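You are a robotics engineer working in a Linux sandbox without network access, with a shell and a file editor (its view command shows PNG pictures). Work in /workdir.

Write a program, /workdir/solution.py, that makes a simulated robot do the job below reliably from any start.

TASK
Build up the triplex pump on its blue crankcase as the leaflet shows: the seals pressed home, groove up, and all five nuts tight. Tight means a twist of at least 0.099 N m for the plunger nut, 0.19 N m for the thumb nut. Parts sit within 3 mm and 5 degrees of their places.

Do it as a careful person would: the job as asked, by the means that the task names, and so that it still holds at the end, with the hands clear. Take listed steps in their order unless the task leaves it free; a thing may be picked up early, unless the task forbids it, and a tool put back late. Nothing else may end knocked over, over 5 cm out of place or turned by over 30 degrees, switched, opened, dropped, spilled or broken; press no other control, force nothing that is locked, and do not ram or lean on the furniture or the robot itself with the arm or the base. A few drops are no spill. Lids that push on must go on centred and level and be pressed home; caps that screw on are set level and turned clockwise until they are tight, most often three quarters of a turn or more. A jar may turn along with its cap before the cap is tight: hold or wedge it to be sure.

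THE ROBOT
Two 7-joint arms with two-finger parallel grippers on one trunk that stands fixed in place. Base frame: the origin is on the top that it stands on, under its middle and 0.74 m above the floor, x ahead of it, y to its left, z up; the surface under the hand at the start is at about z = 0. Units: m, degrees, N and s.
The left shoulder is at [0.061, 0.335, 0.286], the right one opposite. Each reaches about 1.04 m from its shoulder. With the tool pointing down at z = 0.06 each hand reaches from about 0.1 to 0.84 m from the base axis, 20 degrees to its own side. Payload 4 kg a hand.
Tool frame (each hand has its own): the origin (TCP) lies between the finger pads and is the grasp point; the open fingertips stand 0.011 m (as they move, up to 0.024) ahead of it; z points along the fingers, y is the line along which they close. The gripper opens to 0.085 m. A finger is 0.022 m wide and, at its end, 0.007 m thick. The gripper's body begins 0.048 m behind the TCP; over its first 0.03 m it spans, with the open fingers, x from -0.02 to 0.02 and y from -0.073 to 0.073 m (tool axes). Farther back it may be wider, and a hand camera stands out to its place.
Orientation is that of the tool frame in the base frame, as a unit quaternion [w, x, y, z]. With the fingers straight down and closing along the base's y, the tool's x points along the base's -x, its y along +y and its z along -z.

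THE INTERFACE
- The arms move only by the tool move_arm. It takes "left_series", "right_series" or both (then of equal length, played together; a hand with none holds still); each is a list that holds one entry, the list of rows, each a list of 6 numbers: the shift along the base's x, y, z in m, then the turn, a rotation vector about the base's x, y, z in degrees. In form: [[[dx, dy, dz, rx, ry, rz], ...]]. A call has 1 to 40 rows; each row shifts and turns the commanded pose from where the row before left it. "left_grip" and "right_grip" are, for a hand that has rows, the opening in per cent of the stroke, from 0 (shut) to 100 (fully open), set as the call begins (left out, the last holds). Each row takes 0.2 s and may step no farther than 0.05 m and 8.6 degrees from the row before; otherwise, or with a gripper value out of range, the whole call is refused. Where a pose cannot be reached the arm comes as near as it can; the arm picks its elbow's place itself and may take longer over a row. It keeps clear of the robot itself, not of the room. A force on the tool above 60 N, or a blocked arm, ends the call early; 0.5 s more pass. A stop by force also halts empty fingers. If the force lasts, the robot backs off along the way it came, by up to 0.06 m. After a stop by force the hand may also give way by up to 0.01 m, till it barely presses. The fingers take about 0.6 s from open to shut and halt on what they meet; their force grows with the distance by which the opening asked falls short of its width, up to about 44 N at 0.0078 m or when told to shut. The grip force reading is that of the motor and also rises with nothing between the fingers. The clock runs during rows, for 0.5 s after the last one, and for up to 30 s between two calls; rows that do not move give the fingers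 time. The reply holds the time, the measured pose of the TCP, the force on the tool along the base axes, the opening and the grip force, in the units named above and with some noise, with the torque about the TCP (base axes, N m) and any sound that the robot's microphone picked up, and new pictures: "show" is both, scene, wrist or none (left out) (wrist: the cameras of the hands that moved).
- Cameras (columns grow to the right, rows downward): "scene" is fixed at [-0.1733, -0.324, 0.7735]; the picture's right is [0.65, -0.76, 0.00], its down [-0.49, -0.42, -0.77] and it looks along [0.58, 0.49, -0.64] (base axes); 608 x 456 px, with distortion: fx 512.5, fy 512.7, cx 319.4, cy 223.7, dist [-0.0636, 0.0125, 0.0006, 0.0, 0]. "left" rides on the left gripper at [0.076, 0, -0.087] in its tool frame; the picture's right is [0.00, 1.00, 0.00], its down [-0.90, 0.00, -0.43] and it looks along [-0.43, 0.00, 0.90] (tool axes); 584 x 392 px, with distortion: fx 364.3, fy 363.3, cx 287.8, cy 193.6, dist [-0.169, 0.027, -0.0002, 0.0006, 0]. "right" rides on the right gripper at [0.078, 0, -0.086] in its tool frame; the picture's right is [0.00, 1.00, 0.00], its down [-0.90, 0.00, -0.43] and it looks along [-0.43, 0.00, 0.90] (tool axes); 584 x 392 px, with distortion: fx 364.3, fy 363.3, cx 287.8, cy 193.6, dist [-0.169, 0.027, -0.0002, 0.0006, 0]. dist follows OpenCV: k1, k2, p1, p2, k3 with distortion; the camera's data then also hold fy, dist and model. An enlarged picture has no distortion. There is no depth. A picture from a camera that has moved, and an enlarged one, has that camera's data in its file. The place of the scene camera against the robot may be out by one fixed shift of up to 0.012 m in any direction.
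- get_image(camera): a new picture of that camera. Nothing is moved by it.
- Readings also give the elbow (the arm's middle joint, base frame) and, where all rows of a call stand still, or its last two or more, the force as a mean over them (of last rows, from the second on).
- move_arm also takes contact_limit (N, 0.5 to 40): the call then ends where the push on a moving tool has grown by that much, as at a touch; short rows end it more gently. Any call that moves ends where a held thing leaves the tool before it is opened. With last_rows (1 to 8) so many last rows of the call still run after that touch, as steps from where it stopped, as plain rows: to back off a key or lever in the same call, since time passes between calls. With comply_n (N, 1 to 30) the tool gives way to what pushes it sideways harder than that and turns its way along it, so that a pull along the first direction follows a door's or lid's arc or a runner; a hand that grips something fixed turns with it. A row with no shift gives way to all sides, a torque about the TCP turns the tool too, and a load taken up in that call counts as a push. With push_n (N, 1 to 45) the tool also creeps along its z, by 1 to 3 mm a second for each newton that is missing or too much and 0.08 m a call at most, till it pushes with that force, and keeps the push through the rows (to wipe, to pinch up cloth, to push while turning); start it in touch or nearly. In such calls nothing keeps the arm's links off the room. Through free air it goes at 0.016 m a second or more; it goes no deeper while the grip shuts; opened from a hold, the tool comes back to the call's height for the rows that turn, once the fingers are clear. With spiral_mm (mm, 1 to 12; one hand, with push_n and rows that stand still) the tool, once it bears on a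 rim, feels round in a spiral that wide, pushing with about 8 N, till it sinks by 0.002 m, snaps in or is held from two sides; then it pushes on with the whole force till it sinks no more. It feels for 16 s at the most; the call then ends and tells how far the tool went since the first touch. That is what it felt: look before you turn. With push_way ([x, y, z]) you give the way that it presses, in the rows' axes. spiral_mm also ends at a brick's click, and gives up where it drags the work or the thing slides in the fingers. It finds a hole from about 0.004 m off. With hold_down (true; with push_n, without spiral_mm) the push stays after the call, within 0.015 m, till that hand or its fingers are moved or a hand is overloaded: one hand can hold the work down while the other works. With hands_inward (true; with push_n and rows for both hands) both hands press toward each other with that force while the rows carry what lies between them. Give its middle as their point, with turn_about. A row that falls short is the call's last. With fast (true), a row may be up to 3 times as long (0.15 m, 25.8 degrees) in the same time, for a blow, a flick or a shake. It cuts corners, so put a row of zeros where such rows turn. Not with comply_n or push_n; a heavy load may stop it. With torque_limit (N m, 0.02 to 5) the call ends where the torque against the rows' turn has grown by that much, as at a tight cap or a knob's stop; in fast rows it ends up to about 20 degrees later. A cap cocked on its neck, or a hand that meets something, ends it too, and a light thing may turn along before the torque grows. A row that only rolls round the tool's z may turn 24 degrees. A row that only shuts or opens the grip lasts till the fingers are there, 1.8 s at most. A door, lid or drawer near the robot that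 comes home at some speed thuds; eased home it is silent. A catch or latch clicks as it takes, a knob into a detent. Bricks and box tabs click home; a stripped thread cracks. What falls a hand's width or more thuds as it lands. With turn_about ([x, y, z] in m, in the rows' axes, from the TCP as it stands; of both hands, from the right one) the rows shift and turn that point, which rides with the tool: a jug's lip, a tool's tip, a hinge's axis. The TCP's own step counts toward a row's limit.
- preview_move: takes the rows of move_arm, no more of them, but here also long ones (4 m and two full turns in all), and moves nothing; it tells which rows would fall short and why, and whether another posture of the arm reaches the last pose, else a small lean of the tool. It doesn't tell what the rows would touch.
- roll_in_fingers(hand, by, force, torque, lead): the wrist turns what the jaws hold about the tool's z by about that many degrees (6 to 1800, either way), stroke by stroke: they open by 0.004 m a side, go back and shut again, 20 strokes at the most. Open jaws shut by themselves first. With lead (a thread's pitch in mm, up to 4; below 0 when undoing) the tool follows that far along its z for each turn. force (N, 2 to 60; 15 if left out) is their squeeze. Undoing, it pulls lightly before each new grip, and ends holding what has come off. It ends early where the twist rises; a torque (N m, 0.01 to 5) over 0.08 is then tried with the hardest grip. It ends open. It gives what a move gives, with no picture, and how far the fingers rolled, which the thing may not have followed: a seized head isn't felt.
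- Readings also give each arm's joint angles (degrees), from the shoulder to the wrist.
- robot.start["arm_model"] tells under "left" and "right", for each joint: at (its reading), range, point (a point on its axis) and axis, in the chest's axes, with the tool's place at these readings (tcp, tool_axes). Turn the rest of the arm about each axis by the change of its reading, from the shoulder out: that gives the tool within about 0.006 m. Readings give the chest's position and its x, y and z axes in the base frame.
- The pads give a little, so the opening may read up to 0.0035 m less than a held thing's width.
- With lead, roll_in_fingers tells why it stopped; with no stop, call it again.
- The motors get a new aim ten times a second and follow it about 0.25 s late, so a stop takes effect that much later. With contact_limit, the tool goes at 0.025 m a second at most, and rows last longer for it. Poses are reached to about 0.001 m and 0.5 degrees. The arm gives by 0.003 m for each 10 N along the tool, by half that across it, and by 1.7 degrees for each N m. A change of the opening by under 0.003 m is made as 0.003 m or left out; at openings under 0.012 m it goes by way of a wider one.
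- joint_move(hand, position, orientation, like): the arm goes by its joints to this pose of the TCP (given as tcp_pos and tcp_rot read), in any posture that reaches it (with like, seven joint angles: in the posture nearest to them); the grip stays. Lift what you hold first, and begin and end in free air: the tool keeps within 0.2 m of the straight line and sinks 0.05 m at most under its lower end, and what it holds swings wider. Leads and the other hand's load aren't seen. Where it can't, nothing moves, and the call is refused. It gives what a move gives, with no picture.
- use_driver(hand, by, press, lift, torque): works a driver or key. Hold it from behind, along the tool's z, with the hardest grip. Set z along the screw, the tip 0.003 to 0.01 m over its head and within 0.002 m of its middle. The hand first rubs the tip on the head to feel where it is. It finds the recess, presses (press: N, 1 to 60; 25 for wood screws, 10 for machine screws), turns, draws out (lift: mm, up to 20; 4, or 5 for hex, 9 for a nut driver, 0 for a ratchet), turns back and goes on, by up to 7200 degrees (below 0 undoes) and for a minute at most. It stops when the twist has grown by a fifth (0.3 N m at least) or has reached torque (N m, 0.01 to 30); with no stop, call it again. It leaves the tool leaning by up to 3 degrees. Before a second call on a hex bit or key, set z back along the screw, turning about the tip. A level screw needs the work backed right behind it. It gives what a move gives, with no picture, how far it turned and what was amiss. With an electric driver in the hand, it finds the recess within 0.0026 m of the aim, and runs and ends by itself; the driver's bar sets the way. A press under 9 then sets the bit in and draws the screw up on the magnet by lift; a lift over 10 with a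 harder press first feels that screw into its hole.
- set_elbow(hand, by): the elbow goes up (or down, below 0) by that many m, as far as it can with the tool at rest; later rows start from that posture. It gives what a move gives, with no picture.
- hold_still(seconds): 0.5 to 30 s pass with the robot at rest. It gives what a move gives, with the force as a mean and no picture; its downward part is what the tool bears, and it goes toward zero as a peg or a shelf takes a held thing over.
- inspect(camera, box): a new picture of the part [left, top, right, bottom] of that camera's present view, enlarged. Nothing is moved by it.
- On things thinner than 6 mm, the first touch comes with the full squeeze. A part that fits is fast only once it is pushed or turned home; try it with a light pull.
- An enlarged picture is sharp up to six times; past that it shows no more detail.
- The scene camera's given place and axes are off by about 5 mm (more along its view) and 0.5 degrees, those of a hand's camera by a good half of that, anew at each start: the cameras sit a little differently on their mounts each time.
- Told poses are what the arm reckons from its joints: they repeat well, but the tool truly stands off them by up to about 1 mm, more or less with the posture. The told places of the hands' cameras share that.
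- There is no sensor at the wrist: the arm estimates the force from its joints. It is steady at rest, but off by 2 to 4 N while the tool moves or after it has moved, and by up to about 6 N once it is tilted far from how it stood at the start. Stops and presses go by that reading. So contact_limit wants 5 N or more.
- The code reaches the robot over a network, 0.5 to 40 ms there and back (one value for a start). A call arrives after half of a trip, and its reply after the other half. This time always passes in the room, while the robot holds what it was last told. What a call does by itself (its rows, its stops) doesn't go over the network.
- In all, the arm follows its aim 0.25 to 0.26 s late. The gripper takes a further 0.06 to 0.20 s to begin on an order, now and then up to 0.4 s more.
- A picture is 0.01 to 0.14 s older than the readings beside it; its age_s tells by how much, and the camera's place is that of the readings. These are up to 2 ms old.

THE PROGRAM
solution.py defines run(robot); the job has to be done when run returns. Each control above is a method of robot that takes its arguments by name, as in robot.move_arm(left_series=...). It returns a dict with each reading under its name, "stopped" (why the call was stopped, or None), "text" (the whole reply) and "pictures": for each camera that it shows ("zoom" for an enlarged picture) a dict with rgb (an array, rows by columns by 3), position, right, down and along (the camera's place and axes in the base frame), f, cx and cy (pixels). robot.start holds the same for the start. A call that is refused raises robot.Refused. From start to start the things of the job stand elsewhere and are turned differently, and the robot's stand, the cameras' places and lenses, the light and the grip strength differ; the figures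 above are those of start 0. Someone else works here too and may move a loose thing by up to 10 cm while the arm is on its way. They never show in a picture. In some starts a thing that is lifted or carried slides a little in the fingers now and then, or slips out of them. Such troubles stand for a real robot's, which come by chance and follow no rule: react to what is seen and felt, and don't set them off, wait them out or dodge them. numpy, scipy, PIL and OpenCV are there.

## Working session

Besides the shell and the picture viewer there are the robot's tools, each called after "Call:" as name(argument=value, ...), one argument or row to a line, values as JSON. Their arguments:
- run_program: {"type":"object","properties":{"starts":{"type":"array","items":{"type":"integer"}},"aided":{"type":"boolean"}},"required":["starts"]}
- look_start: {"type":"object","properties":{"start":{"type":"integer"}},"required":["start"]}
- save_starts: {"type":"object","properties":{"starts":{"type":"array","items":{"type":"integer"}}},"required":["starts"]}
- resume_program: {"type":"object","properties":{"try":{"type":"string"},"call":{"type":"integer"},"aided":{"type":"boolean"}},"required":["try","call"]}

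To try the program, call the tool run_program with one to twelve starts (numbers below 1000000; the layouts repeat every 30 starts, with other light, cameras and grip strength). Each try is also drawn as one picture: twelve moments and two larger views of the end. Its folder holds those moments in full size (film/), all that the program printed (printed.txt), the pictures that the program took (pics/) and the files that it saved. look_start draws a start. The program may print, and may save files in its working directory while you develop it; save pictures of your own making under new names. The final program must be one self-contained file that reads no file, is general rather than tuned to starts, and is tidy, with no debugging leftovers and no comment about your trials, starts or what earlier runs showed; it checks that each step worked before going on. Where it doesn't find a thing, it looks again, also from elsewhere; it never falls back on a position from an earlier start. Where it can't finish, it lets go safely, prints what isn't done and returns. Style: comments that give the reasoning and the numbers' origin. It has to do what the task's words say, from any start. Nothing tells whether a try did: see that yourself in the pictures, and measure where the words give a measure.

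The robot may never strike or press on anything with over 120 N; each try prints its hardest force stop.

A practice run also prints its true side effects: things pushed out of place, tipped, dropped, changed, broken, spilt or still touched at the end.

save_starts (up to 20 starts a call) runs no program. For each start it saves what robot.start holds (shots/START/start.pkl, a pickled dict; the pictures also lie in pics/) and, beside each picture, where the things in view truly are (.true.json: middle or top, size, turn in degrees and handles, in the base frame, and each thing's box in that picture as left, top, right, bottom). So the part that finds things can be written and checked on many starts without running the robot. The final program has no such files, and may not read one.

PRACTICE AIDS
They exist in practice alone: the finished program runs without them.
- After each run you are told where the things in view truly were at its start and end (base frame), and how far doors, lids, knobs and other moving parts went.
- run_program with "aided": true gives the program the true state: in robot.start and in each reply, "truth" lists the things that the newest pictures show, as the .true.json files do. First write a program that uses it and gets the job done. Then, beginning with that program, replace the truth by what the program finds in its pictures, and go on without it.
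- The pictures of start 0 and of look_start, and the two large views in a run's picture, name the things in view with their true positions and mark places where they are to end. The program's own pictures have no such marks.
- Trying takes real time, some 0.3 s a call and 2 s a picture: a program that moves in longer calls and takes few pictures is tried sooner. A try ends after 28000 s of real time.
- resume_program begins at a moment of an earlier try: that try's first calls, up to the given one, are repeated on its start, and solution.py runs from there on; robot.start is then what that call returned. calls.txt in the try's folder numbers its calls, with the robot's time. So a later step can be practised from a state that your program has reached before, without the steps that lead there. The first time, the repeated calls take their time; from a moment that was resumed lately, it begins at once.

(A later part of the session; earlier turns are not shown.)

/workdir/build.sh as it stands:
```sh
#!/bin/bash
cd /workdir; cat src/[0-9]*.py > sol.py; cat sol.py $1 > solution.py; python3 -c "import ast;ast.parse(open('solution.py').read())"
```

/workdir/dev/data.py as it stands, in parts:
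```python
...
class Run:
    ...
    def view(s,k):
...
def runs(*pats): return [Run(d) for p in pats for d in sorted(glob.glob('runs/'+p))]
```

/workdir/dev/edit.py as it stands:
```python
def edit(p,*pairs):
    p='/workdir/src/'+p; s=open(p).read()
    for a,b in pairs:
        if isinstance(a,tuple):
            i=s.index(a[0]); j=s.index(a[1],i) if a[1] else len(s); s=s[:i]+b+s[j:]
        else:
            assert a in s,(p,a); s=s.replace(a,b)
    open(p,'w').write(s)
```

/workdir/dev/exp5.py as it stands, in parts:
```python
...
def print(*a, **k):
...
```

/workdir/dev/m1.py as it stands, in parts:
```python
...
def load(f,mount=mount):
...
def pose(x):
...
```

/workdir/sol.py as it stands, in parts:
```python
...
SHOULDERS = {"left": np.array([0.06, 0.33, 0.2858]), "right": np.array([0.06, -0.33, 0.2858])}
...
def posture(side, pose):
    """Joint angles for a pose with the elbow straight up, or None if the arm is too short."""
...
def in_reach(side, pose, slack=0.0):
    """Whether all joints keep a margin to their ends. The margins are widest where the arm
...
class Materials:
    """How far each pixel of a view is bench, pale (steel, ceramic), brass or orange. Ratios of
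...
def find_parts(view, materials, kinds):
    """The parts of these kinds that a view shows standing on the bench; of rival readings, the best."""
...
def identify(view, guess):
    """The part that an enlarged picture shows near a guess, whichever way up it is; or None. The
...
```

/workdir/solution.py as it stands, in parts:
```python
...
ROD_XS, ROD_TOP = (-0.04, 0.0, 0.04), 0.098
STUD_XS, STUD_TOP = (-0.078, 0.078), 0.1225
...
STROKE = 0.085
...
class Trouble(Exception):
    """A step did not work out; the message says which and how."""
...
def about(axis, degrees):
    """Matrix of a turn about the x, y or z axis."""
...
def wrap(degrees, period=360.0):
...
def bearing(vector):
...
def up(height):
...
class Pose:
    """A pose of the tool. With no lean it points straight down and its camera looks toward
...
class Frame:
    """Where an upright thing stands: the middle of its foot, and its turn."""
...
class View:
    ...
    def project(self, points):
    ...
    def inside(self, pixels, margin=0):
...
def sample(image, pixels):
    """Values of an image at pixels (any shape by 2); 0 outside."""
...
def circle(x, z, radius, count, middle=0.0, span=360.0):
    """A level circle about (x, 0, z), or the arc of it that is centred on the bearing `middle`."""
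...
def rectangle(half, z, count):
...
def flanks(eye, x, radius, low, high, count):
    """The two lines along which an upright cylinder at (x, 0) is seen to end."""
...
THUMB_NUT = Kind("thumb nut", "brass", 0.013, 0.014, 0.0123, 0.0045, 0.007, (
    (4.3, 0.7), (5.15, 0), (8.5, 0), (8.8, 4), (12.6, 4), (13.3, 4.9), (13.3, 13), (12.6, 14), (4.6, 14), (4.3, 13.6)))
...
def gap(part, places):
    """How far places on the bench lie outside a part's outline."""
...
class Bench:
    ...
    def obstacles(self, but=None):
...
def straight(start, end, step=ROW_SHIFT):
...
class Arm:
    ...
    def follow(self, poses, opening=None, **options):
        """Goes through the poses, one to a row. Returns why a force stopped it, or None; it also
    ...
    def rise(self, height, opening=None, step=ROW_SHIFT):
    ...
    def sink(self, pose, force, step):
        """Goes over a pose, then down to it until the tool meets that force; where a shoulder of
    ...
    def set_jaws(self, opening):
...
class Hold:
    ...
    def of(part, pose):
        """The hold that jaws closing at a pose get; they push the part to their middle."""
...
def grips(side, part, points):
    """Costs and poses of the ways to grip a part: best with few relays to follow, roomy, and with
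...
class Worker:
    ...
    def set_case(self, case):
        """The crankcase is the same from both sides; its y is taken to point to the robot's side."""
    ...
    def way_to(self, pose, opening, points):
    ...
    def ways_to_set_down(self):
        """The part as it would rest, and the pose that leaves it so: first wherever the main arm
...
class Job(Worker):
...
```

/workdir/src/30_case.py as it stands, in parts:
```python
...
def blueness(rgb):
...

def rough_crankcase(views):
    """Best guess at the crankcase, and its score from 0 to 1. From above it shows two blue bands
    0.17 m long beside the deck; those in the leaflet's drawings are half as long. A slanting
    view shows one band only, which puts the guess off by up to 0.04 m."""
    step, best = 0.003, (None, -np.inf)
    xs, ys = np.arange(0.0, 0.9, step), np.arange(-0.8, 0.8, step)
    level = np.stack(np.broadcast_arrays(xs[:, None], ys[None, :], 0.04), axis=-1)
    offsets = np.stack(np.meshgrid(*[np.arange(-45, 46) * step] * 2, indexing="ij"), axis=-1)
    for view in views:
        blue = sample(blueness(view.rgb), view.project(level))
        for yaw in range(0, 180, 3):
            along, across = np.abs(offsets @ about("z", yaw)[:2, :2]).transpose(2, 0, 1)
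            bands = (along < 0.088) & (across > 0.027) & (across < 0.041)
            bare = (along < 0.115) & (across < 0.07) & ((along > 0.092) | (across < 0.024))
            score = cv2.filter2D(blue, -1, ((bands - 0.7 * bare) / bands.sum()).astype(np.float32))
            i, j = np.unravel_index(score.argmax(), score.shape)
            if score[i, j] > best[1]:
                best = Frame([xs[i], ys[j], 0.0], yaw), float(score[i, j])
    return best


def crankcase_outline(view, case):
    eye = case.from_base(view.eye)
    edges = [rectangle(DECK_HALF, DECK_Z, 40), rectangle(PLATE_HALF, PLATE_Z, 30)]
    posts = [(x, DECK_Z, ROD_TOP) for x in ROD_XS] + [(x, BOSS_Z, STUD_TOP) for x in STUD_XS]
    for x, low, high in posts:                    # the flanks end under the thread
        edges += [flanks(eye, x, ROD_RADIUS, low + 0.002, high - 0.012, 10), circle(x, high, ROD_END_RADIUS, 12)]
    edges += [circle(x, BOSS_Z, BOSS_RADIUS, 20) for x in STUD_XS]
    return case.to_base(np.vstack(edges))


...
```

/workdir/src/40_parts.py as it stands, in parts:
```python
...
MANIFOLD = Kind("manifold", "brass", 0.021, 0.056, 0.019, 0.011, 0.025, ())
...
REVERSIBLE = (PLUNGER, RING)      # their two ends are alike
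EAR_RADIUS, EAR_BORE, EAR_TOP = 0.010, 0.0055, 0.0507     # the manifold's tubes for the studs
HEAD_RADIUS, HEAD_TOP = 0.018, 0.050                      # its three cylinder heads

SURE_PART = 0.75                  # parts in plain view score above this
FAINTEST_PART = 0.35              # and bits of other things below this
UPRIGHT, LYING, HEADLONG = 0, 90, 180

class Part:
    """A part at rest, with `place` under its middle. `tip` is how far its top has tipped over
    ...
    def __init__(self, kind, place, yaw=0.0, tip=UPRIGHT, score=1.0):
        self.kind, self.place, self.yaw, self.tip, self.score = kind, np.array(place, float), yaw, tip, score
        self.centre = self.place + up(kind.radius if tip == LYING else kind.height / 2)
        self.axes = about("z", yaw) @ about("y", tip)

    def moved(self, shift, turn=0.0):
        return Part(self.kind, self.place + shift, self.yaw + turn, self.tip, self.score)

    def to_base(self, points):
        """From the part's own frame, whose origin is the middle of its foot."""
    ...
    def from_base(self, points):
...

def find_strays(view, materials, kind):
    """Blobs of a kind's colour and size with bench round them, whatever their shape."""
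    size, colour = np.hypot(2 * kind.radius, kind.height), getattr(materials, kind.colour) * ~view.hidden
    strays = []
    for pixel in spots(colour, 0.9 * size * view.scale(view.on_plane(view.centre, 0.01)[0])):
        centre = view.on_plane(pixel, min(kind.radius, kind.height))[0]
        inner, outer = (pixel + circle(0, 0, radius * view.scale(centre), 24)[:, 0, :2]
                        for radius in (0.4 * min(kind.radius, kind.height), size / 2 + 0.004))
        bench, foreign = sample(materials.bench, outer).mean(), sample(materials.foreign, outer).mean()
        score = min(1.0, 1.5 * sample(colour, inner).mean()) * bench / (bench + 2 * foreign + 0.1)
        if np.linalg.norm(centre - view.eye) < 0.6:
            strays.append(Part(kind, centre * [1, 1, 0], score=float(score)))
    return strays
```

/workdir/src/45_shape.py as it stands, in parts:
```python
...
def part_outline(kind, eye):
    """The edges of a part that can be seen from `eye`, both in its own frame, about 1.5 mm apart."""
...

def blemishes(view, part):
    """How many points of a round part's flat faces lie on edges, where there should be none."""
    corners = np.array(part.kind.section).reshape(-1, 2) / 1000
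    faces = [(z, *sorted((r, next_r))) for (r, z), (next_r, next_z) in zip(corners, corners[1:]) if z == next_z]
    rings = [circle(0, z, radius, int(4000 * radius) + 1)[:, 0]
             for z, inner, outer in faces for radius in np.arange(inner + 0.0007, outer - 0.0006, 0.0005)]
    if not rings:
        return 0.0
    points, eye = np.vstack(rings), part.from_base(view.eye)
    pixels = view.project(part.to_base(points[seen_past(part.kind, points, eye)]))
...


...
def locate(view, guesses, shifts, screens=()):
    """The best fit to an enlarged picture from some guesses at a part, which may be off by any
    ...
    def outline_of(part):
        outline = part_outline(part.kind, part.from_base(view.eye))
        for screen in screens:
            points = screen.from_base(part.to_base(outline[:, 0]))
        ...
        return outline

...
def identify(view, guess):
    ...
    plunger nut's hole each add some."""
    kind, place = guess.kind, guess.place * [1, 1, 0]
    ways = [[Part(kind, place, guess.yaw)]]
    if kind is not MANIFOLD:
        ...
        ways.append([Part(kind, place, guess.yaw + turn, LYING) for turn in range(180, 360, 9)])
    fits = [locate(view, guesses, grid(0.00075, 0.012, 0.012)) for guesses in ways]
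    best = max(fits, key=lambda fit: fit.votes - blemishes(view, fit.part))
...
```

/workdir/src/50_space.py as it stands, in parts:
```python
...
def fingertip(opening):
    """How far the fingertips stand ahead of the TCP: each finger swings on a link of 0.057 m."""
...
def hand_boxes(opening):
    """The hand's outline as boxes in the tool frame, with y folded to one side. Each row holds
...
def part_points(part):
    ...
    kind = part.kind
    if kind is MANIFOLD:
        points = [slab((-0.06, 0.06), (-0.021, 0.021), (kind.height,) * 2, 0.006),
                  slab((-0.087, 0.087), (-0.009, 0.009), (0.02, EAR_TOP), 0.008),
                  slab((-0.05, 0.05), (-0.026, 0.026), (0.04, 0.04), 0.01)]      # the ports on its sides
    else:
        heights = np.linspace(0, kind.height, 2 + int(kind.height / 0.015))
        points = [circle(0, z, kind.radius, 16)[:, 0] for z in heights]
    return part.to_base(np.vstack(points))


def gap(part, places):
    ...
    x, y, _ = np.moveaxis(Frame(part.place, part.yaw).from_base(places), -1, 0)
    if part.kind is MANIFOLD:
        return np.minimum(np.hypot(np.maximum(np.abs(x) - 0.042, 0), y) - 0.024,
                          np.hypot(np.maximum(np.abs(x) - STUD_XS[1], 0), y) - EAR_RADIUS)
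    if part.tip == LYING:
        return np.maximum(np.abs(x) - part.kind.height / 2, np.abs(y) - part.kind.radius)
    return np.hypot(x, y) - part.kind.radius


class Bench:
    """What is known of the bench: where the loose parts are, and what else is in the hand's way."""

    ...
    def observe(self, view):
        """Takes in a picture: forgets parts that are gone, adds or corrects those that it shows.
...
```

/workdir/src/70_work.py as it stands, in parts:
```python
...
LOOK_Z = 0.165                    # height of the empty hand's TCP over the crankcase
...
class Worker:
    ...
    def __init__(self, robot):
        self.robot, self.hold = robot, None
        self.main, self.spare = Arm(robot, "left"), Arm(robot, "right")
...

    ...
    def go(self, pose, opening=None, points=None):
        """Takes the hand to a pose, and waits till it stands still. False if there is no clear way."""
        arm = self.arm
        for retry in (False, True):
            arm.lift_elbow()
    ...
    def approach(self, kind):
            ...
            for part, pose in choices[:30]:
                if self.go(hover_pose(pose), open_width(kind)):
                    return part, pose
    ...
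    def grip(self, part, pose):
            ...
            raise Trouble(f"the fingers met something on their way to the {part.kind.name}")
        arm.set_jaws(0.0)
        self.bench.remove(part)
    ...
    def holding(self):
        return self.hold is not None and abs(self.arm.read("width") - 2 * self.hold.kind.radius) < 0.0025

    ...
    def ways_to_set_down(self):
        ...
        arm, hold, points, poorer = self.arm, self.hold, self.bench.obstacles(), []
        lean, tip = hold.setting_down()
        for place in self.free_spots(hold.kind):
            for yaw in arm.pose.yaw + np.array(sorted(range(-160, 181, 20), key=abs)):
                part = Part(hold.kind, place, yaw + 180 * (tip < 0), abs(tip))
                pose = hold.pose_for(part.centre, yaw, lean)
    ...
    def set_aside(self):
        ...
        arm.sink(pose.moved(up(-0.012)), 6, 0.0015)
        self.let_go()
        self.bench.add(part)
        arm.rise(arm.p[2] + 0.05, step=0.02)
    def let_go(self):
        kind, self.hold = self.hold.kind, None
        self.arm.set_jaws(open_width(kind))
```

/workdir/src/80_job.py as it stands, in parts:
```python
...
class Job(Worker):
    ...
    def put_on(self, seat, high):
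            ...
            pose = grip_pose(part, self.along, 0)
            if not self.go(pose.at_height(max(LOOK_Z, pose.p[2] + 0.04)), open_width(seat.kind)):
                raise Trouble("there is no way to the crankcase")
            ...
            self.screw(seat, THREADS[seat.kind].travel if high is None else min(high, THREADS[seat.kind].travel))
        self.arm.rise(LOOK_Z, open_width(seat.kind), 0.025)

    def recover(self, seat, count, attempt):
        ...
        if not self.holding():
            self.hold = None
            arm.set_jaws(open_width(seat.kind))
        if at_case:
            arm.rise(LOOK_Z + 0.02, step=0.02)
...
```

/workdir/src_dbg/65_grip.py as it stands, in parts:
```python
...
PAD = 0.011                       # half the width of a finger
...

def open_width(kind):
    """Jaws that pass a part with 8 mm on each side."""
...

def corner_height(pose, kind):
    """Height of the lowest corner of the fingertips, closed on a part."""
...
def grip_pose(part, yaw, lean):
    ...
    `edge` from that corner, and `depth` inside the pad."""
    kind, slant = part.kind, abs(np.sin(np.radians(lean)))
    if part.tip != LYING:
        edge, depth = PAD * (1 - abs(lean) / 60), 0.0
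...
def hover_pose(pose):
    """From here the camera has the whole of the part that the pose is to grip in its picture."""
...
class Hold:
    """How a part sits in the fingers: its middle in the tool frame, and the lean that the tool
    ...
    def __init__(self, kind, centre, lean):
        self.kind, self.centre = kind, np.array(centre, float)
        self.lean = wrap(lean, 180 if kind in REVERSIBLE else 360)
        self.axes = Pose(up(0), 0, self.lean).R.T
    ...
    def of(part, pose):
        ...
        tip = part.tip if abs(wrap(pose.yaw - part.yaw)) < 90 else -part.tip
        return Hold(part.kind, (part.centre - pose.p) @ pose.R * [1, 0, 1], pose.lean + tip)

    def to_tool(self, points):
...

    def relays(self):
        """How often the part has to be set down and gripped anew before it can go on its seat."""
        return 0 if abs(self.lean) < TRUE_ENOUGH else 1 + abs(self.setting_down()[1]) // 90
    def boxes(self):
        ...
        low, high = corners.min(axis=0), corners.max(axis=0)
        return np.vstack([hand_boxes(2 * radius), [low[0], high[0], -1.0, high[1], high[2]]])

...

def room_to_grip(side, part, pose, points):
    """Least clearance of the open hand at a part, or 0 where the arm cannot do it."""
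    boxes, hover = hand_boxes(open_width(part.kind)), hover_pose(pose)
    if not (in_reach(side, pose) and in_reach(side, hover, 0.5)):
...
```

```bash
cd /workdir && cat > dev/e.py <<'E'
from edit import edit
edit('30_case.py',
 (('def rough_crankcase(views):','def crankcase_outline'),
'''def find_pattern(view, image, height, pattern):
    """Where a long, level thing best fits a map of its colour in a view, and how well: at most 1.
    `pattern(along, across)` weighs each place by its distances from the thing's middle."""
    step, best = 0.003, (None, -np.inf)
    xs, ys = np.arange(0.0, 0.9, step), np.arange(-0.8, 0.8, step)
    level = sample(image, view.project(np.stack(np.broadcast_arrays(xs[:, None], ys[None, :], height), axis=-1)))
    offsets = np.stack(np.meshgrid(*[np.arange(-45, 46) * step] * 2, indexing="ij"), axis=-1)
    for yaw in range(0, 180, 3):
        weights = pattern(*np.abs(offsets @ about("z", yaw)[:2, :2]).transpose(2, 0, 1))
        score = cv2.filter2D(level, -1, (weights / weights[weights > 0].sum()).astype(np.float32))
        i, j = np.unravel_index(score.argmax(), score.shape)
        if score[i, j] > best[1]:
            best = Frame([xs[i], ys[j], 0.0], yaw), float(score[i, j])
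    return best


def rough_crankcase(views):
    """Best guess at the crankcase, and its score. From above it shows two blue bands 0.17 m long
    beside the deck; those in the leaflet's drawings are half as long. A slanting view shows one
    band only, which puts the guess off by up to 0.04 m."""
    def pattern(along, across):
        bands = (along < 0.088) & (across > 0.027) & (across < 0.041)
        bare = (along < 0.115) & (across < 0.07) & ((along > 0.092) | (across < 0.024))
        return bands - 0.7 * bare

    return max((find_pattern(view, blueness(view.rgb), 0.04, pattern) for view in views), key=lambda found: found[1])


'''))
edit('40_parts.py',
 ('''HEAD_RADIUS, HEAD_TOP = 0.018, 0.050                      # its three cylinder heads
''','''HEAD_RADIUS, HEAD_TOP = 0.018, 0.050                      # its three cylinder heads
PLUG_WIDTH = 0.021                                        # the hexagon on each
RAIL_MIDDLE, RAIL_HALF = (0.0, 0.020, 0.029), (0.052, 0.013)      # the flat rail along each side
PORT_MIDDLE, PORT_RADII = (-0.042, 0.025, 0.028), (0.0054, 0.009)  # and the brass port on that
'''),
 ('''        self.axes = about("z", yaw) @ about("y", tip)
''','''        self.axes = about("z", yaw) @ about("y", tip)
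        self.toppled = kind is MANIFOLD and tip == LYING
        if self.toppled:                          # it falls sideways, and rests on a port and a rail's end
            self.centre = self.place + up(0.023)
            self.axes = about("z", yaw + 90) @ about("y", -2.7) @ about("x", 90)
'''),
 ('''    """Blobs of a kind's colour and size with bench round them, whatever their shape."""
''','''    """Blobs of a kind's colour and size with bench round them, whatever their shape."""
    if kind is MANIFOLD:
        return [find_toppled(view, materials)]
'''),
 ('def find_strays(', '''def find_toppled(view, materials):
    """The likeliest place for a manifold on its side: a pale bar with nothing else close round it."""
    def pattern(along, across):
        bar = (along < 0.085) & (across < 0.02)
        near = (along < 0.11) & (across < 0.05) & ((along > 0.097) | (across > 0.036))
        return bar - 1.0 * near

    bar, score = find_pattern(view, materials.pale * ~view.hidden, 0.03, pattern)
    return Part(MANIFOLD, bar.p, bar.yaw + 90, LYING, score)


def find_strays('''))
edit('45_shape.py',
 ('def blemishes(', '''def toppled_outline(eye):
    """As part_outline, for a manifold on its side: the upper rail and port, the ends of the heads
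    and ears, and the ears' flanks below their webs."""
    side = about("x", 90)
    edges = [rectangle(RAIL_HALF, 0, 50) @ side + RAIL_MIDDLE]
    edges += [circle(0, 0, radius, 24) @ side + PORT_MIDDLE for radius in PORT_RADII]
    for xs, radius, top in ((ROD_XS, HEAD_RADIUS, HEAD_TOP), (STUD_XS, EAR_RADIUS, EAR_TOP)):
        edges += [circle(x, z, radius, 14, bearing(eye - [x, 0, 0]), 140) for x in xs for z in (0, top)]
    return np.vstack(edges + [flanks(eye, x, EAR_RADIUS, 0, 0.013, 8) for x in STUD_XS])


def blemishes('''),
 ('''        outline = part_outline(part.kind, part.from_base(view.eye))
        for screen''','''        eye = part.from_base(view.eye)
        outline = toppled_outline(eye) if part.toppled else part_outline(part.kind, eye)
        for screen'''),
 (('    ways = [[Part(kind, place, guess.yaw)]]','    fits = [locate('),
'''    if kind is MANIFOLD:
        row = guess.yaw + guess.tip
        ways = [[Part(kind, place, row)], [Part(kind, place, row + turn, LYING) for turn in (-90, 90)]]
    else:
        ways = [[Part(kind, place, guess.yaw)],
                [Part(kind, place, guess.yaw + turn, LYING) for turn in range(0, 180, 9)]]
        if kind not in REVERSIBLE:
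            ways += [[Part(kind, place, 0.0, HEADLONG)],
                     [Part(kind, place, guess.yaw + turn, LYING) for turn in range(180, 360, 9)]]
'''))
edit('50_space.py',
 (('    if part.kind is MANIFOLD:\n        return np.minimum','    return np.hypot(x, y) - part.kind.radius'),
'''    if part.tip == LYING:
        half = STUD_XS[1] + EAR_RADIUS if part.toppled else part.kind.radius
        return np.maximum(np.abs(x) - part.kind.height / 2, np.abs(y) - half)
    if part.kind is MANIFOLD:
        return np.minimum(np.hypot(np.maximum(np.abs(x) - 0.042, 0), y) - 0.024,
                          np.hypot(np.maximum(np.abs(x) - STUD_XS[1], 0), y) - EAR_RADIUS)
'''))
edit('65_grip.py',
 (('def open_width(kind):','def corner_height'),
'''def open_width(part):
    """Jaws that pass a part with 8 mm on each side, or go between the manifold's plugs."""
    return PLUG_WIDTH + 0.007 if part.toppled else 2 * part.kind.radius + 0.016


'''),
 ('''    kind, slant = part.kind, abs(np.sin(np.radians(lean)))
''','''    if part.toppled:                              # see PlugHold; the fingertips go 12 mm past the plug's axis
        return Pose(part.to_base(up(HEAD_TOP + PAD)) + up(fingertip(PLUG_WIDTH) - 0.012), yaw)
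    kind, slant = part.kind, abs(np.sin(np.radians(lean)))
'''),
 ('''        self.kind, self.centre = kind, np.array(centre, float)
        self.lean''','''        self.kind, self.centre, self.width = kind, np.array(centre, float), 2 * kind.radius
        self.lean'''),
 ('''        return Hold(part.kind, (part.centre - pose.p) @ pose.R * [1, 0, 1], pose.lean + tip)
''','''        centre = (part.centre - pose.p) @ pose.R * [1, 0, 1]
        return (PlugHold if part.toppled else Hold)(part.kind, centre, pose.lean + tip)
'''),
 ('''    def relays(self):
''','''    def at_rest(self, place, yaw):
        """The part as a tool with that yaw sets it down."""
        tip = self.setting_down()[1]
        return Part(self.kind, place, yaw + 180 * (tip < 0), abs(tip))

    def relays(self):
'''),
 ('hand_boxes(2 * radius), [low','hand_boxes(self.width), [low'),
 ('def room_to_grip(','''class PlugHold(Hold):
    """The jaws cannot span the manifold's length. So a toppled one is pinched by its middle plug,
    with the fingers' edges flat on the head, and turned up. The plug is high enough for the hand
    to lie almost level then, but only with the camera on top: the other way round, the manifold
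    is just moved."""

    def __init__(self, kind, centre, lean):
        super().__init__(kind, centre, lean)
        self.width, self.axes = PLUG_WIDTH, self.axes @ about("z", 90)

    def setting_down(self):
        return (-80.0, UPRIGHT) if self.lean < 0 else (0.0, LYING)

    def at_rest(self, place, yaw):
        return Part(MANIFOLD, place, yaw + 90) if self.lean < 0 else Part(MANIFOLD, place, yaw, LYING)


def room_to_grip('''),
 ('open_width(part.kind)','open_width(part)'))
edit('70_work.py',
 ('self.robot, self.hold = robot, None','self.robot, self.hold, self.opening = robot, None, STROKE'),
 ('self.go(hover_pose(pose), open_width(kind))','self.go(hover_pose(pose), open_width(part))'),
 (('        arm = self.arm\n        if not arm.sink(pose, 10, 0.005)','        arm.set_jaws(0.0)'),
'''        """A plug is only 5 mm high, so the fingers come down clear of its head and then slide up to that."""
        arm, self.opening = self.arm, open_width(part)
        clear = pose.moved(0.003 * part.axes[:, 2]) if part.toppled else pose
        if not arm.sink(clear, 10, 0.005) and arm.p[2] > pose.p[2] + 0.002:
            raise Trouble(f"the fingers met something on their way to the {part.kind.name}")
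        if part.toppled:
            arm.follow(straight(clear, pose, 0.001))
'''),
 ('- 2 * self.hold.kind.radius) < 0.0025','- self.hold.width) < 0.0025'),
 ('        lean, tip = hold.setting_down()\n        for place','        lean, _ = hold.setting_down()\n        for place'),
 ('part = Part(hold.kind, place, yaw + 180 * (tip < 0), abs(tip))','part = hold.at_rest(place, yaw)'),
 ('''        kind, self.hold = self.hold.kind, None
        self.arm.set_jaws(open_width(kind))
''','''        """Opens the jaws as wide as they came down to the part."""
        self.hold = None
        self.arm.set_jaws(self.opening)
'''))
edit('80_job.py',
 ('pose.p[2] + 0.04)), open_width(seat.kind)):','pose.p[2] + 0.04)), open_width(part)):'),
 ('self.arm.rise(LOOK_Z, open_width(seat.kind), 0.025)','self.arm.rise(LOOK_Z, self.opening, 0.025)'),
 ('''            self.hold = None
            arm.set_jaws(open_width(seat.kind))
''','''            self.let_go()
'''))
E
cd dev && python3 e.py && cd .. && ./build.sh && cp keep/final2.py solution.py
cat > dev/m4.py <<'E'
from m1 import *
# wide detection on all views of the toppled manifold
truth=np.array([.578,-.501,0]);case=Frame([0.4163,-0.2611,0],134.87)
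fs=sorted(glob.glob('runs/034_start154/pics/*_right.png'));fs=[f for f in fs if int(f.split('/')[-1][:3])>380]+sorted(glob.glob('runs/035_start154/pics/*_right.png'))
B=Bench(case)
for f in fs[::2]:
    v=load(f);B.kinds=();t=time.time();m=B.observe(v);s=find_toppled(v,m)
    px=v.project(truth+up(.03))
    print(f[5:8],f[-13:-10],'in view' if v.inside(px,40) else '   -   ',round(s.score,2),(s.place-truth)[:2].round(3),round(wrap(s.yaw-45.4,180)),round(time.time()-t,1))
E
python3 dev/m4.py
```

```text
034 381 in view 0.93 [-0.002  0.001] 3 0.5
034 386    -    0.54 [ 0.181 -0.086] 3 0.5
034 390 in view 0.92 [-0.002  0.004] 3 0.5
034 395    -    0.8 [ 0.175 -0.083] -18 0.5
034 399 in view 0.93 [-0.002  0.001] 0 0.5
034 403 in view 0.91 [-0.005  0.001] -3 0.5
034 411    -    0.47 [-0.347  0.049] -27 0.5
034 416    -    0.74 [-0.278  0.262] -24 0.5
034 420    -    0.65 [-0.056  0.037] -30 0.5
034 424 in view 0.9 [-0.005  0.004] 0 0.5
034 431 in view 0.88 [-0.005  0.001] 3 0.5
034 435    -    0.69 [-0.011 -0.017] 21 0.5
034 439 in view 0.92 [-0.002  0.001] 3 0.5
034 442    -    0.54 [ 0.181 -0.086] 3 0.5
034 447    -    0.69 [-0.245  0.517] -39 0.5
034 455    -    0.58 [0.043 0.385] 57 0.5
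034 460    -    0.71 [-0.5    0.793] -36 0.4
034 464 in view 0.88 [-0.005  0.001] -3 0.4
034 470 in view 0.84 [-0.002  0.004] 3 0.4
034 475 in view 0.93 [-0.002  0.001] 0 0.4
034 479    -    0.93 [-0.005 -0.002] -3 0.4
034 483    -    0.74 [-0.302  0.157] -84 0.4
034 487    -    0.6 [-0.485  0.256] 75 0.4
034 495    -    0.7 [-0.566  0.802] 45 0.4
034 499 in view 0.66 [0.016 0.085] 12 0.4
034 507 in view 0.92 [-0.005  0.001] -3 0.4
034 512 in view 0.89 [-0.005  0.001] 3 0.4
034 516 in view 0.89 [-0.002  0.001] 0 0.4
034 520    -    0.76 [-0.356  0.346] 30 0.4
034 528    -    0.6 [-0.113  0.463] -3 0.4
034 533    -    0.78 [-0.332  0.217] -66 0.4
034 537    -    0.75 [-0.371  0.436] 36 0.4
034 543 in view 0.95 [-0.002  0.004] 3 0.4
034 548 in view 0.93 [-0.002  0.001] 0 0.4
034 552 in view 0.73 [-0.029  0.355] -6 0.4
034 556    -    0.73 [-0.125  0.04 ] -48 0.4
034 560    -    0.75 [-0.338  0.265] -42 0.4
034 565    -    0.7 [-0.566  0.802] 45 0.4
034 571    -    0.8 [-0.29   0.163] 24 0.4
034 578 in view 0.92 [-0.002  0.001] 3 0.4
034 582 in view 0.76 [ 0.001 -0.002] 3 0.4
034 587 in view 0.75 [-0.002 -0.002] 9 0.4
034 590    -    0.52 [ 0.154 -0.116] 81 0.4
034 594 in view 0.94 [-0.002  0.001] 0 0.4
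034 599 in view 0.77 [-0.002  0.001] 3 0.4
034 603    -    0.68 [-0.389  0.688] -54 0.4
034 607    -    0.78 [-0.329  0.793] -21 0.4
035 387    -    0.56 [0.19  0.184] 6 0.4
035 391 in view 0.72 [-0.023  0.016] 3 0.4
035 398    -    0.74 [-0.392  0.253] 30 0.4
035 402 in view 0.92 [-0.002  0.001] -3 0.4
035 407    -    0.79 [-0.287  0.163] 24 0.4
035 411    -    0.76 [-0.251  0.103] -75 0.4
035 416 in view 0.93 [-0.002  0.001] 3 0.4
035 423 in view 0.91 [-0.002  0.001] -3 0.4
035 430 in view 0.9 [-0.005  0.001] -3 0.4
035 437 in view 0.9 [-0.005 -0.002] 0 0.4
```

```bash
cd /workdir && cat > dev/e.py <<'E'
from edit import edit
edit('30_case.py',
 ('''    """Where a long, level thing best fits a map of its colour in a view, and how well: at most 1.
    `pattern(along, across)` weighs each place by its distances from the thing's middle."""''',
  '''    """Where a long, level thing best fits a map of its colour in a view, and the sum over the map
    there. `pattern(along, across)` weighs each place by its distances from the thing's middle."""'''),
 ('(weights / weights[weights > 0].sum()).astype','weights.astype'),
 ('return bands - 0.7 * bare','return (bands - 0.7 * bare) / bands.sum()'))
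edit('40_parts.py',
 (('def find_toppled(','def find_strays('),'''def find_toppled(view, materials):
    """The likeliest place for a manifold on its side: a pale bar with bench all round it."""
    def pattern(along, across):
        bar = (along < 0.085) & (across < 0.02)
        around = (along < 0.11) & (across < 0.05) & ((along > 0.097) | (across > 0.036))
        return bar / bar.sum() - around / around.sum()

    bar, contrast = find_pattern(view, materials.pale * ~view.hidden - materials.bench, 0.03, pattern)
    return Part(MANIFOLD, bar.p, bar.yaw + 90, LYING, contrast - 1)


'''))
E
cd dev && python3 e.py && cd .. && ./build.sh && cp keep/final2.py solution.py; python3 dev/m4.py | cut -c1-48 | paste - -
```

```text
034 381 in view 0.85 [-0.002  0.001] 3 0.4	034 386    -    0.02 [ 0.184 -0.083] 6 0.4
034 390 in view 0.56 [-0.002  0.004] 0 0.4	034 395    -    0.26 [ 0.178 -0.083] -21 0.4
034 399 in view 0.89 [-0.002  0.001] 0 0.4	034 403 in view 0.66 [-0.005  0.001] -3 0.4
034 411    -    0.05 [-0.347  0.046] -30 0.4	034 416    -    0.29 [-0.275  0.259] -24 0.4
034 420    -    0.17 [-0.056  0.034] -30 0.4	034 424 in view 0.8 [-0.005  0.004] 0 0.4
034 431 in view 0.8 [-0.005  0.001] 3 0.4	034 435    -    0.16 [-0.011 -0.017] 15 0.4
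034 439 in view 0.84 [-0.002  0.001] 3 0.4	034 442    -    0.03 [ 0.184 -0.083] 6 0.4
034 447    -    0.33 [-0.263  0.52 ] -15 0.4	034 455    -    0.19 [-0.116  0.556] -87 0.4
034 460    -    0.3 [-0.458  0.301] 81 0.4	034 464 in view 0.56 [-0.005  0.004] 0 0.4
034 470 in view 0.65 [-0.002  0.001] -3 0.4	034 475 in view 0.86 [-0.002  0.001] 0 0.4
034 479    -    0.69 [-0.005 -0.002] -3 0.4	034 483    -    0.34 [-0.308  0.151] -87 0.4
034 487    -    0.25 [-0.116  0.556] -84 0.4	034 495    -    0.18 [-0.203  0.754] 75 0.4
034 499 in view 0.21 [0.016 0.079] 6 0.4	034 507 in view 0.77 [-0.002  0.001] -3 0.4
034 512 in view 0.8 [-0.005  0.001] 3 0.5	034 516 in view 0.79 [-0.002  0.001] 0 0.4
034 520    -    0.33 [-0.359  0.346] 30 0.4	034 528    -    0.18 [-0.119  0.556] -87 0.4
034 533    -    0.57 [-0.575  0.643] 45 0.4	034 537    -    0.41 [-0.332  0.43 ] 39 0.4
034 543 in view 0.8 [-0.002  0.004] 0 0.4	034 548 in view 0.87 [-0.002  0.001] 0 0.5
034 552 in view 0.18 [-0.044  0.019] 21 0.4	034 556    -    0.27 [-0.125  0.04 ] -48 0.4
034 560    -    0.38 [-0.338  0.265] -42 0.4	034 565    -    0.17 [-0.2    0.754] 75 0.4
034 571    -    0.46 [-0.293  0.163] 24 0.4	034 578 in view 0.85 [-0.002  0.001] 3 0.4
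034 582 in view 0.39 [-0.002  0.001] 3 0.4	034 587 in view 0.55 [-0.002 -0.002] 9 0.5
034 590    -    0.16 [ 0.319 -0.299] -48 0.4	034 594 in view 0.86 [-0.002  0.001] 0 0.4
034 599 in view 0.59 [-0.002  0.001] 3 0.4	034 603    -    0.28 [-0.359  0.382] -9 0.4
034 607    -    0.43 [-0.329  0.793] -21 0.4	035 387    -    0.09 [0.088 0.187] 45 0.4
035 391 in view 0.28 [-0.017  0.013] 3 0.4	035 398    -    0.35 [-0.392  0.253] 30 0.4
035 402 in view 0.85 [-0.002  0.001] 0 0.4	035 407    -    0.44 [-0.287  0.163] 24 0.4
035 411    -    0.36 [-0.254  0.1  ] -75 0.4	035 416 in view 0.86 [-0.002  0.004] 3 0.4
035 423 in view 0.83 [-0.002  0.001] -3 0.4	035 430 in view 0.79 [-0.005  0.001] -3 0.4
035 437 in view 0.85 [-0.005 -0.002] 0 0.4	
```

```bash
cd /workdir && cat > dev/m5.py <<'E'
from m1 import *
import sol
truth=np.array([.5772,-.4999,0]);rng=np.random.default_rng(0)
L=[];orig=sol.locate
def spy(*a,**k):
    f=orig(*a,**k);L.append((round(f.votes),round(f.share,2)));return f
sol.locate=spy
for k,v in enumerate(V):
    for n in range(3):
        g=Part(MANIFOLD,truth+np.r_[rng.uniform(-.008,.008,2),0],45.4+rng.uniform(-4,4)+180*(n%2),LYING);L.clear();t=time.time()
        p=identify(v,g)
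        print(k,L,p and (p.tip,((p.place-truth)*1000).round(1)[:2],round(wrap(p.yaw-45.43),1)),round(time.time()-t,1))
print('upright')
for r in runs('01[2-9]*','02[0-4]*') if False else []: pass
for d in sorted(glob.glob('runs/0*')):
    try: r=Run(d)
    except Exception: continue
    for k,(i,c,p,f) in enumerate(r.pics):
        if c!='zoom' or k==0: continue
        v=r.view(k)
        if not .054<v.w<.062 or v.tcp[2]>.16: continue
        w=r.view(k-1);ms=[q for q in find_parts(w,Materials(w),(MANIFOLD,))]
        if not ms: continue
        L.clear();q=identify(v,ms[0]);print(d[5:],i,L,q and q.tip,end=' | ')
E
python3 dev/m5.py
```

```text
0 [(-127, -0.54), (170, 0.51)] (90, array([-0.3, -1.1]), np.float64(-0.7)) 0.2
0 [(-111, -0.47), (107, 0.32)] (90, array([-0.7, -1. ]), np.float64(1.9)) 0.2
0 [(-103, -0.44), (243, 0.73)] (90, array([ 0.1, -0.6]), np.float64(0.0)) 0.2
1 [(-102, -0.43), (74, 0.22)] (90, array([0.1, 0.4]), np.float64(-2.7)) 0.2
1 [(-100, -0.42), (293, 0.88)] (90, array([0.4, 0.7]), np.float64(-0.0)) 0.2
1 [(-77, -0.33), (293, 0.88)] (90, array([0.4, 0.7]), np.float64(-0.0)) 0.2
2 [(-133, -0.57), (127, 0.38)] (90, array([-1.3, -0.1]), np.float64(-1.5)) 0.2
2 [(-132, -0.56), (243, 0.73)] (90, array([-0.7,  0.3]), np.float64(0.1)) 0.2
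2 [(-171, -0.73), (173, 0.52)] (90, array([-1.4, -0.4]), np.float64(1.3)) 0.2
3 [(-102, -0.43), (275, 0.82)] (90, array([-0.7, -0.5]), np.float64(0.0)) 0.2
3 [(-117, -0.5), (275, 0.83)] (90, array([-0.7, -0.5]), np.float64(-0.0)) 0.2
3 [(-108, -0.46), (275, 0.83)] (90, array([-0.7, -0.5]), np.float64(0.0)) 0.2
4 [(-112, -0.53), (186, 0.57)] (90, array([-1.1, -0.5]), np.float64(1.6)) 0.2
4 [(-117, -0.56), (200, 0.62)] (90, array([-1. , -1.1]), np.float64(-0.9)) 0.2
4 [(-129, -0.61), (235, 0.72)] (90, array([ 0.1, -0.3]), np.float64(-0.1)) 0.2
5 [(-121, -0.58), (244, 0.75)] (90, array([-0.3,  0.3]), np.float64(-0.1)) 0.2
5 [(-139, -0.66), (196, 0.6)] (90, array([-0.4, -0.5]), np.float64(0.7)) 0.2
5 [(-109, -0.52), (182, 0.56)] (90, array([-0.9,  0.3]), np.float64(-0.9)) 0.2
6 [(-46, -0.23), (162, 0.56)] (90, array([ 2., -2.]), np.float64(0.0)) 0.2
6 [(-71, -0.35), (70, 0.24)] (90, array([ 1.4, -2.4]), np.float64(-2.1)) 0.2
6 [(-66, -0.33), (67, 0.23)] (90, array([ 1.4, -2.4]), np.float64(-2.1)) 0.2
7 [(-88, -0.41), (227, 0.72)] (90, array([-0.5,  0.3]), np.float64(0.1)) 0.2
7 [(-94, -0.44), (226, 0.72)] (90, array([-0.5,  0.3]), np.float64(0.1)) 0.2
7 [(-106, -0.5), (222, 0.71)] (90, array([-0.6,  0.3]), np.float64(0.2)) 0.2
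upright
012_start0 272 [(205, 0.92), (-67, -0.21)] 0 | 012_start1 286 [(199, 0.9), (-67, -0.22)] 0 | 015_start1 333 [(200, 0.9), (-74, -0.24)] 0 | 015_start16 392 [(209, 0.94), (-71, -0.22)] 0 | 015_start2 351 [(201, 0.9), (-81, -0.26)] 0 | 015_start8 304 [(200, 0.9), (-52, -0.17)] 0 | 017_start12 252 [(192, 0.86), (-47, -0.15)] 0 | 017_start17 304 [(184, 0.83), (-56, -0.18)] 0 | 017_start3 305 [(215, 0.96), (-55, -0.17)] 0 | 017_start5 352 [(216, 0.97), (-61, -0.2)] 0 | 018_start20 292 [(195, 0.87), (-89, -0.28)] 0 | 018_start4 304 [(215, 0.96), (-64, -0.2)] 0 | 018_start6 314 [(211, 0.95), (-56, -0.18)] 0 | 018_start7 305 [(214, 0.96), (-64, -0.2)] 0 | 020_start0 299 [(206, 0.93), (-70, -0.22)] 0 | 020_start10 343 [(200, 0.9), (-71, -0.23)] 0 | 020_start11 330 [(212, 0.95), (-31, -0.1)] 0 | 020_start13 318 [(205, 0.92), (-49, -0.16)] 0 | 020_start14 366 [(209, 0.94), (-56, -0.17)] 0 | 020_start16 352 [(207, 0.93), (-72, -0.22)] 0 | 020_start24 300 [(202, 0.91), (-74, -0.24)] 0 | 020_start25 330 [(211, 0.95), (-64, -0.2)] 0 | 020_start27 394 [(214, 0.96), (-56, -0.18)] 0 | 020_start28 314 [(210, 0.94), (-73, -0.23)] 0 | 020_start9 331 [(206, 0.93), (-52, -0.17)] 0 | 021_start15 341 [(213, 0.96), (-50, -0.16)] 0 | 021_start18 381 [(195, 0.87), (-74, -0.23)] 0 | 021_start19 278 [(172, 0.81), (-55, -0.18)] 0 | 021_start19 289 [(204, 0.92), (-74, -0.23)] 0 | 021_start21 269 [(198, 0.89), (-79, -0.25)] 0 | 021_start22 294 [(209, 0.94), (-83, -0.26)] 0 | 021_start23 318 [(208, 0.93), (-68, -0.22)] 0 | 021_start26 346 [(212, 0.95), (-79, -0.25)] 0 | 021_start29 295 [(202, 0.9), (-67, -0.21)] 0 | 021_start34 295 [(215, 0.97), (-49, -0.16)] 0 | 021_start38 270 [(203, 0.91), (-56, -0.17)] 0 | 021_start44 316 [(217, 0.97), (-45, -0.14)] 0 | 021_start57 326 [(218, 0.97), (-43, -0.13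)] 0 | 
```

```bash
cd /workdir && cat > dev/e.py <<'E'
from edit import edit
edit('45_shape.py',
 ('''        ways = [[Part(kind, place, row)], [Part(kind, place, row + turn, LYING) for turn in (-90, 90)]]
''','''        ways = [[Part(kind, place, row)],
                [Part(kind, place, row + side + turn, LYING) for side in (-90, 90) for turn in range(-6, 7, 2)]]
'''))
E
cd dev && python3 e.py && cd .. && ./build.sh && cp keep/final2.py solution.py; python3 dev/m5.py | head -24 | sed 's/np.float64//; s/array//' | paste - -
cat > dev/m6.py <<'E'
# offline: toppled manifolds at random places; is there a grip, and a way to stand it up?
from replay import *
import sys
rng=np.random.default_rng(1)
class FakeArm(Arm):
    def __init__(s,side,pose): s.side=side;s.pose=pose;s.p=pose.p;s.R=pose.R;s.opening=STROKE
for name in sys.argv[1:]:
    r=Run(name);job=Job.__new__(Job);job.hold=None;job.set_case(r.case)
    B=job.bench
    for k,(i,c,p,f) in enumerate(r.pics):
        if c==r.side and i>14 and k%2==0:
            B.kinds=(THUMB_NUT,);B.observe(r.view(k))
    B.parts=B.parts[:2]
    other='left' if r.side=='right' else 'right'
    res=[]
    while len(res)<25:
        place=job.case.to_base([rng.uniform(-.42,.42),rng.uniform(-.16,.25),0]);part=Part(MANIFOLD,place,rng.uniform(0,360),LYING)
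        pts=B.obstacles()
        if gap(part,pts[pts[:,2]<.06]).min()<.005 or place[0]<.12: continue
        job.main=FakeArm(r.side,Pose(up(0),0));job.spare=FakeArm(other,Pose(up(0),0));log='';t=time.time()
        for step in range(3):
            for arm in (job.main,job.spare):
                g=sorted(grips(arm.side,part,pts),key=lambda o:o[0])
                if g: break
            if not g: log+='NOGRIP%s'%job.case.from_base(part.place)[:2].round(2);break
            pose=g[0][1];job.arm=arm;arm.pose=hover_pose(pose);arm.p=arm.pose.p;job.hold=Hold.of(part,pose)
            for n,(rest,to) in enumerate(islice(job.ways_to_set_down(),20)):
                if job.way_to(to.moved(up(.04)),None,None): break
            else: log+='NOWAY';break
            log+=('m' if arm is job.main else 's')+str(n);part=rest;job.hold=None
            if not part.toppled: break
        res.append(log+'/%.0fs'%(time.time()-t))
    print(name,' '.join(res),flush=True)
E
python3 dev/m6.py 018_start4 020_start0 021_start21 021_start26
```

```text
0 [(-127, -0.54), (242, 0.73)] (90, ([ 0.1, -0.6]), (0.0)) 0.5	0 [(-111, -0.47), (242, 0.73)] (90, ([ 0.1, -0.6]), (0.0)) 0.5
0 [(-103, -0.44), (243, 0.73)] (90, ([ 0.1, -0.6]), (0.0)) 0.5	1 [(-102, -0.43), (294, 0.88)] (90, ([0.4, 0.7]), (-0.0)) 0.5
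1 [(-100, -0.42), (293, 0.88)] (90, ([0.4, 0.7]), (-0.0)) 0.5	1 [(-77, -0.33), (293, 0.88)] (90, ([0.4, 0.7]), (-0.0)) 0.5
2 [(-133, -0.57), (243, 0.73)] (90, ([-0.7,  0.2]), (0.1)) 0.5	2 [(-132, -0.56), (243, 0.73)] (90, ([-0.7,  0.3]), (0.1)) 0.5
2 [(-171, -0.73), (243, 0.73)] (90, ([-0.7,  0.3]), (0.1)) 0.5	3 [(-102, -0.43), (276, 0.83)] (90, ([-0.7, -0.5]), (0.0)) 0.5
3 [(-117, -0.5), (276, 0.83)] (90, ([-0.7, -0.5]), (0.0)) 0.5	3 [(-108, -0.46), (276, 0.83)] (90, ([-0.7, -0.5]), (0.0)) 0.5
4 [(-112, -0.53), (236, 0.73)] (90, ([ 0. , -0.5]), (-0.1)) 0.5	4 [(-117, -0.56), (235, 0.72)] (90, ([ 0.1, -0.4]), (-0.1)) 0.5
4 [(-129, -0.61), (235, 0.72)] (90, ([ 0.1, -0.3]), (-0.1)) 0.5	5 [(-121, -0.58), (244, 0.75)] (90, ([-0.3,  0.3]), (-0.1)) 0.5
5 [(-139, -0.66), (244, 0.75)] (90, ([-0.3,  0.3]), (-0.1)) 0.5	5 [(-109, -0.52), (244, 0.75)] (90, ([-0.3,  0.3]), (-0.1)) 0.5
6 [(-46, -0.23), (162, 0.56)] (90, ([ 2., -2.]), (0.0)) 0.5	6 [(-71, -0.35), (162, 0.57)] (90, ([ 2., -2.]), (0.0)) 0.5
6 [(-66, -0.33), (162, 0.57)] (90, ([ 2., -2.]), (0.0)) 0.5	7 [(-88, -0.41), (227, 0.72)] (90, ([-0.5,  0.3]), (0.1)) 0.5
7 [(-94, -0.44), (226, 0.72)] (90, ([-0.5,  0.3]), (0.1)) 0.5	7 [(-106, -0.5), (226, 0.72)] (90, ([-0.5,  0.3]), (0.1)) 0.5
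018_start4 NOGRIP[0.01 0.23]/0s m0/0s m1/0s m0/0s m0/0s m0/0s NOWAY/0s m0/0s m0/0s m0/0s m0/0s m0/0s m0/0s m1/0s m0m0/0s NOWAY/0s NOWAY/0s m0/0s NOGRIP[0.07 0.18]/0s NOWAY/0s NOGRIP[0.01 0.16]/0s m0/0s m0/0s m0/0s m0/0s
020_start0 s0NOWAY/1s NOGRIP[-0.01  0.24]/0s NOWAY/1s NOWAY/1s NOGRIP[0.09 0.17]/0s NOWAY/0s NOWAY/1s NOGRIP[0.3  0.14]/0s m0NOWAY/0s NOGRIP[-0.36  0.23]/0s NOGRIP[0.23 0.06]/0s NOWAY/0s NOGRIP[0.38 0.17]/0s NOGRIP[0.29 0.22]/0s NOWAY/1s NOWAY/0s NOWAY/0s NOWAY/0s NOWAY/0s NOGRIP[0.26 0.16]/0s NOWAY/0s m0NOWAY/0s NOWAY/0s NOWAY/1s m0NOWAY/0s
021_start21 m0m0/0s m1/0s NOGRIP[0.26 0.22]/0s m0/0s m0/0s s0m0/0s m1/0s m0m0/0s m1/0s m0/0s m0/0s m0/0s NOGRIP[0.19 0.2 ]/0s s0m0/0s NOGRIP[0.05 0.2 ]/0s NOGRIP[0.35 0.19]/0s m0/0s m1/0s NOWAY/0s m0/0s NOWAY/0s m0/0s NOGRIP[0.33 0.21]/0s NOGRIP[0.33 0.01]/0s m0/0s
021_start26 NOGRIP[0.36 0.2 ]/0s NOGRIP[0.25 0.12]/0s NOWAY/0s NOGRIP[0.37 0.21]/0s NOWAY/0s NOWAY/0s m0NOWAY/0s m0NOWAY/0s NOGRIP[0.31 0.22]/0s NOWAY/0s NOWAY/0s NOGRIP[0.3  0.22]/0s NOWAY/0s NOGRIP[0.25 0.21]/0s NOGRIP[0.29 0.13]/0s NOWAY/0s NOWAY/0s NOWAY/0s NOWAY/0s NOWAY/0s NOWAY/0s NOGRIP[0.14 0.22]/0s NOWAY/0s NOGRIP[0.12 0.17]/0s NOGRIP[0.33 0.21]/0s
```

```bash
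cd /workdir && cat > dev/m7.py <<'E'
from data import *
for lean in (-80,-72,-65):
    print('lean',lean,' cols: yaw relative to outward, 0..345')
    for r in np.arange(.25,.75,.05):
        print('%.2f'%r,''.join('#' if in_reach('left',Pose(SHOULDERS['left']*[1,1,0]+[r,0,.068],y,lean)) and in_reach('left',hover_pose(Pose(SHOULDERS['left']*[1,1,0]+[r,0,.068],y,lean)),.5) else '.' for y in range(0,360,10)))
for y in range(0,181,20): print(y,posture('left',Pose(SHOULDERS['left']*[1,1,0]+[.45,0,.068],y,-80)))
E
python3 dev/m7.py
```

```text
lean -80  cols: yaw relative to outward, 0..345
0.25 ....................................
0.30 ....................................
0.35 ....................................
0.40 ..............#.......#.............
0.45 ........#...................#.......
0.50 ........##.................##.......
0.55 .........##...............##........
0.60 .........###.............###........
0.65 ..........###...........###.........
0.70 ...........###.........###..........
lean -72  cols: yaw relative to outward, 0..345
0.25 ....................................
0.30 ....................................
0.35 ....................................
0.40 ....................................
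0.45 .......##...................##......
0.50 ........###...............###.......
0.55 ........####.............####.......
0.60 .........####...........####........
0.65 ..........###...........###.........
0.70 ..........####.........####.........
lean -65  cols: yaw relative to outward, 0..345
0.25 ....................................
0.30 ....................................
0.35 ....................................
0.40 ....................................
0.45 ......###...................###.....
0.50 .......####...............####......
0.55 ........####.............####.......
0.60 ........#####...........#####.......
0.65 .........#####.........#####........
0.70 ..........#####.......#####.........
0 None
20 None
40 [-15.9948  96.9895   0.      14.0525 -39.5539 141.0133 142.8783]
60 [-23.6624  84.5091   0.      46.0389 -42.0187 119.3349 148.9037]
80 [-30.8305  76.7702   0.      69.1623 -49.7572 102.5236 154.2668]
100 [-37.0875  71.394    0.      90.2547 -61.2863  88.6459 163.7167]
120 [-41.572   69.0864   0.     110.0532 -78.2807  80.1737 179.1445]
140 [ -42.1419   71.8381    0.      128.2283 -100.7973   83.2862 -159.987 ]
160 [ -32.5082   82.1377    0.      143.0233 -124.9334  107.6131 -143.8221]
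180 [  -0.       91.7179    0.      149.4767 -180.      141.1946 -180.    ]
```

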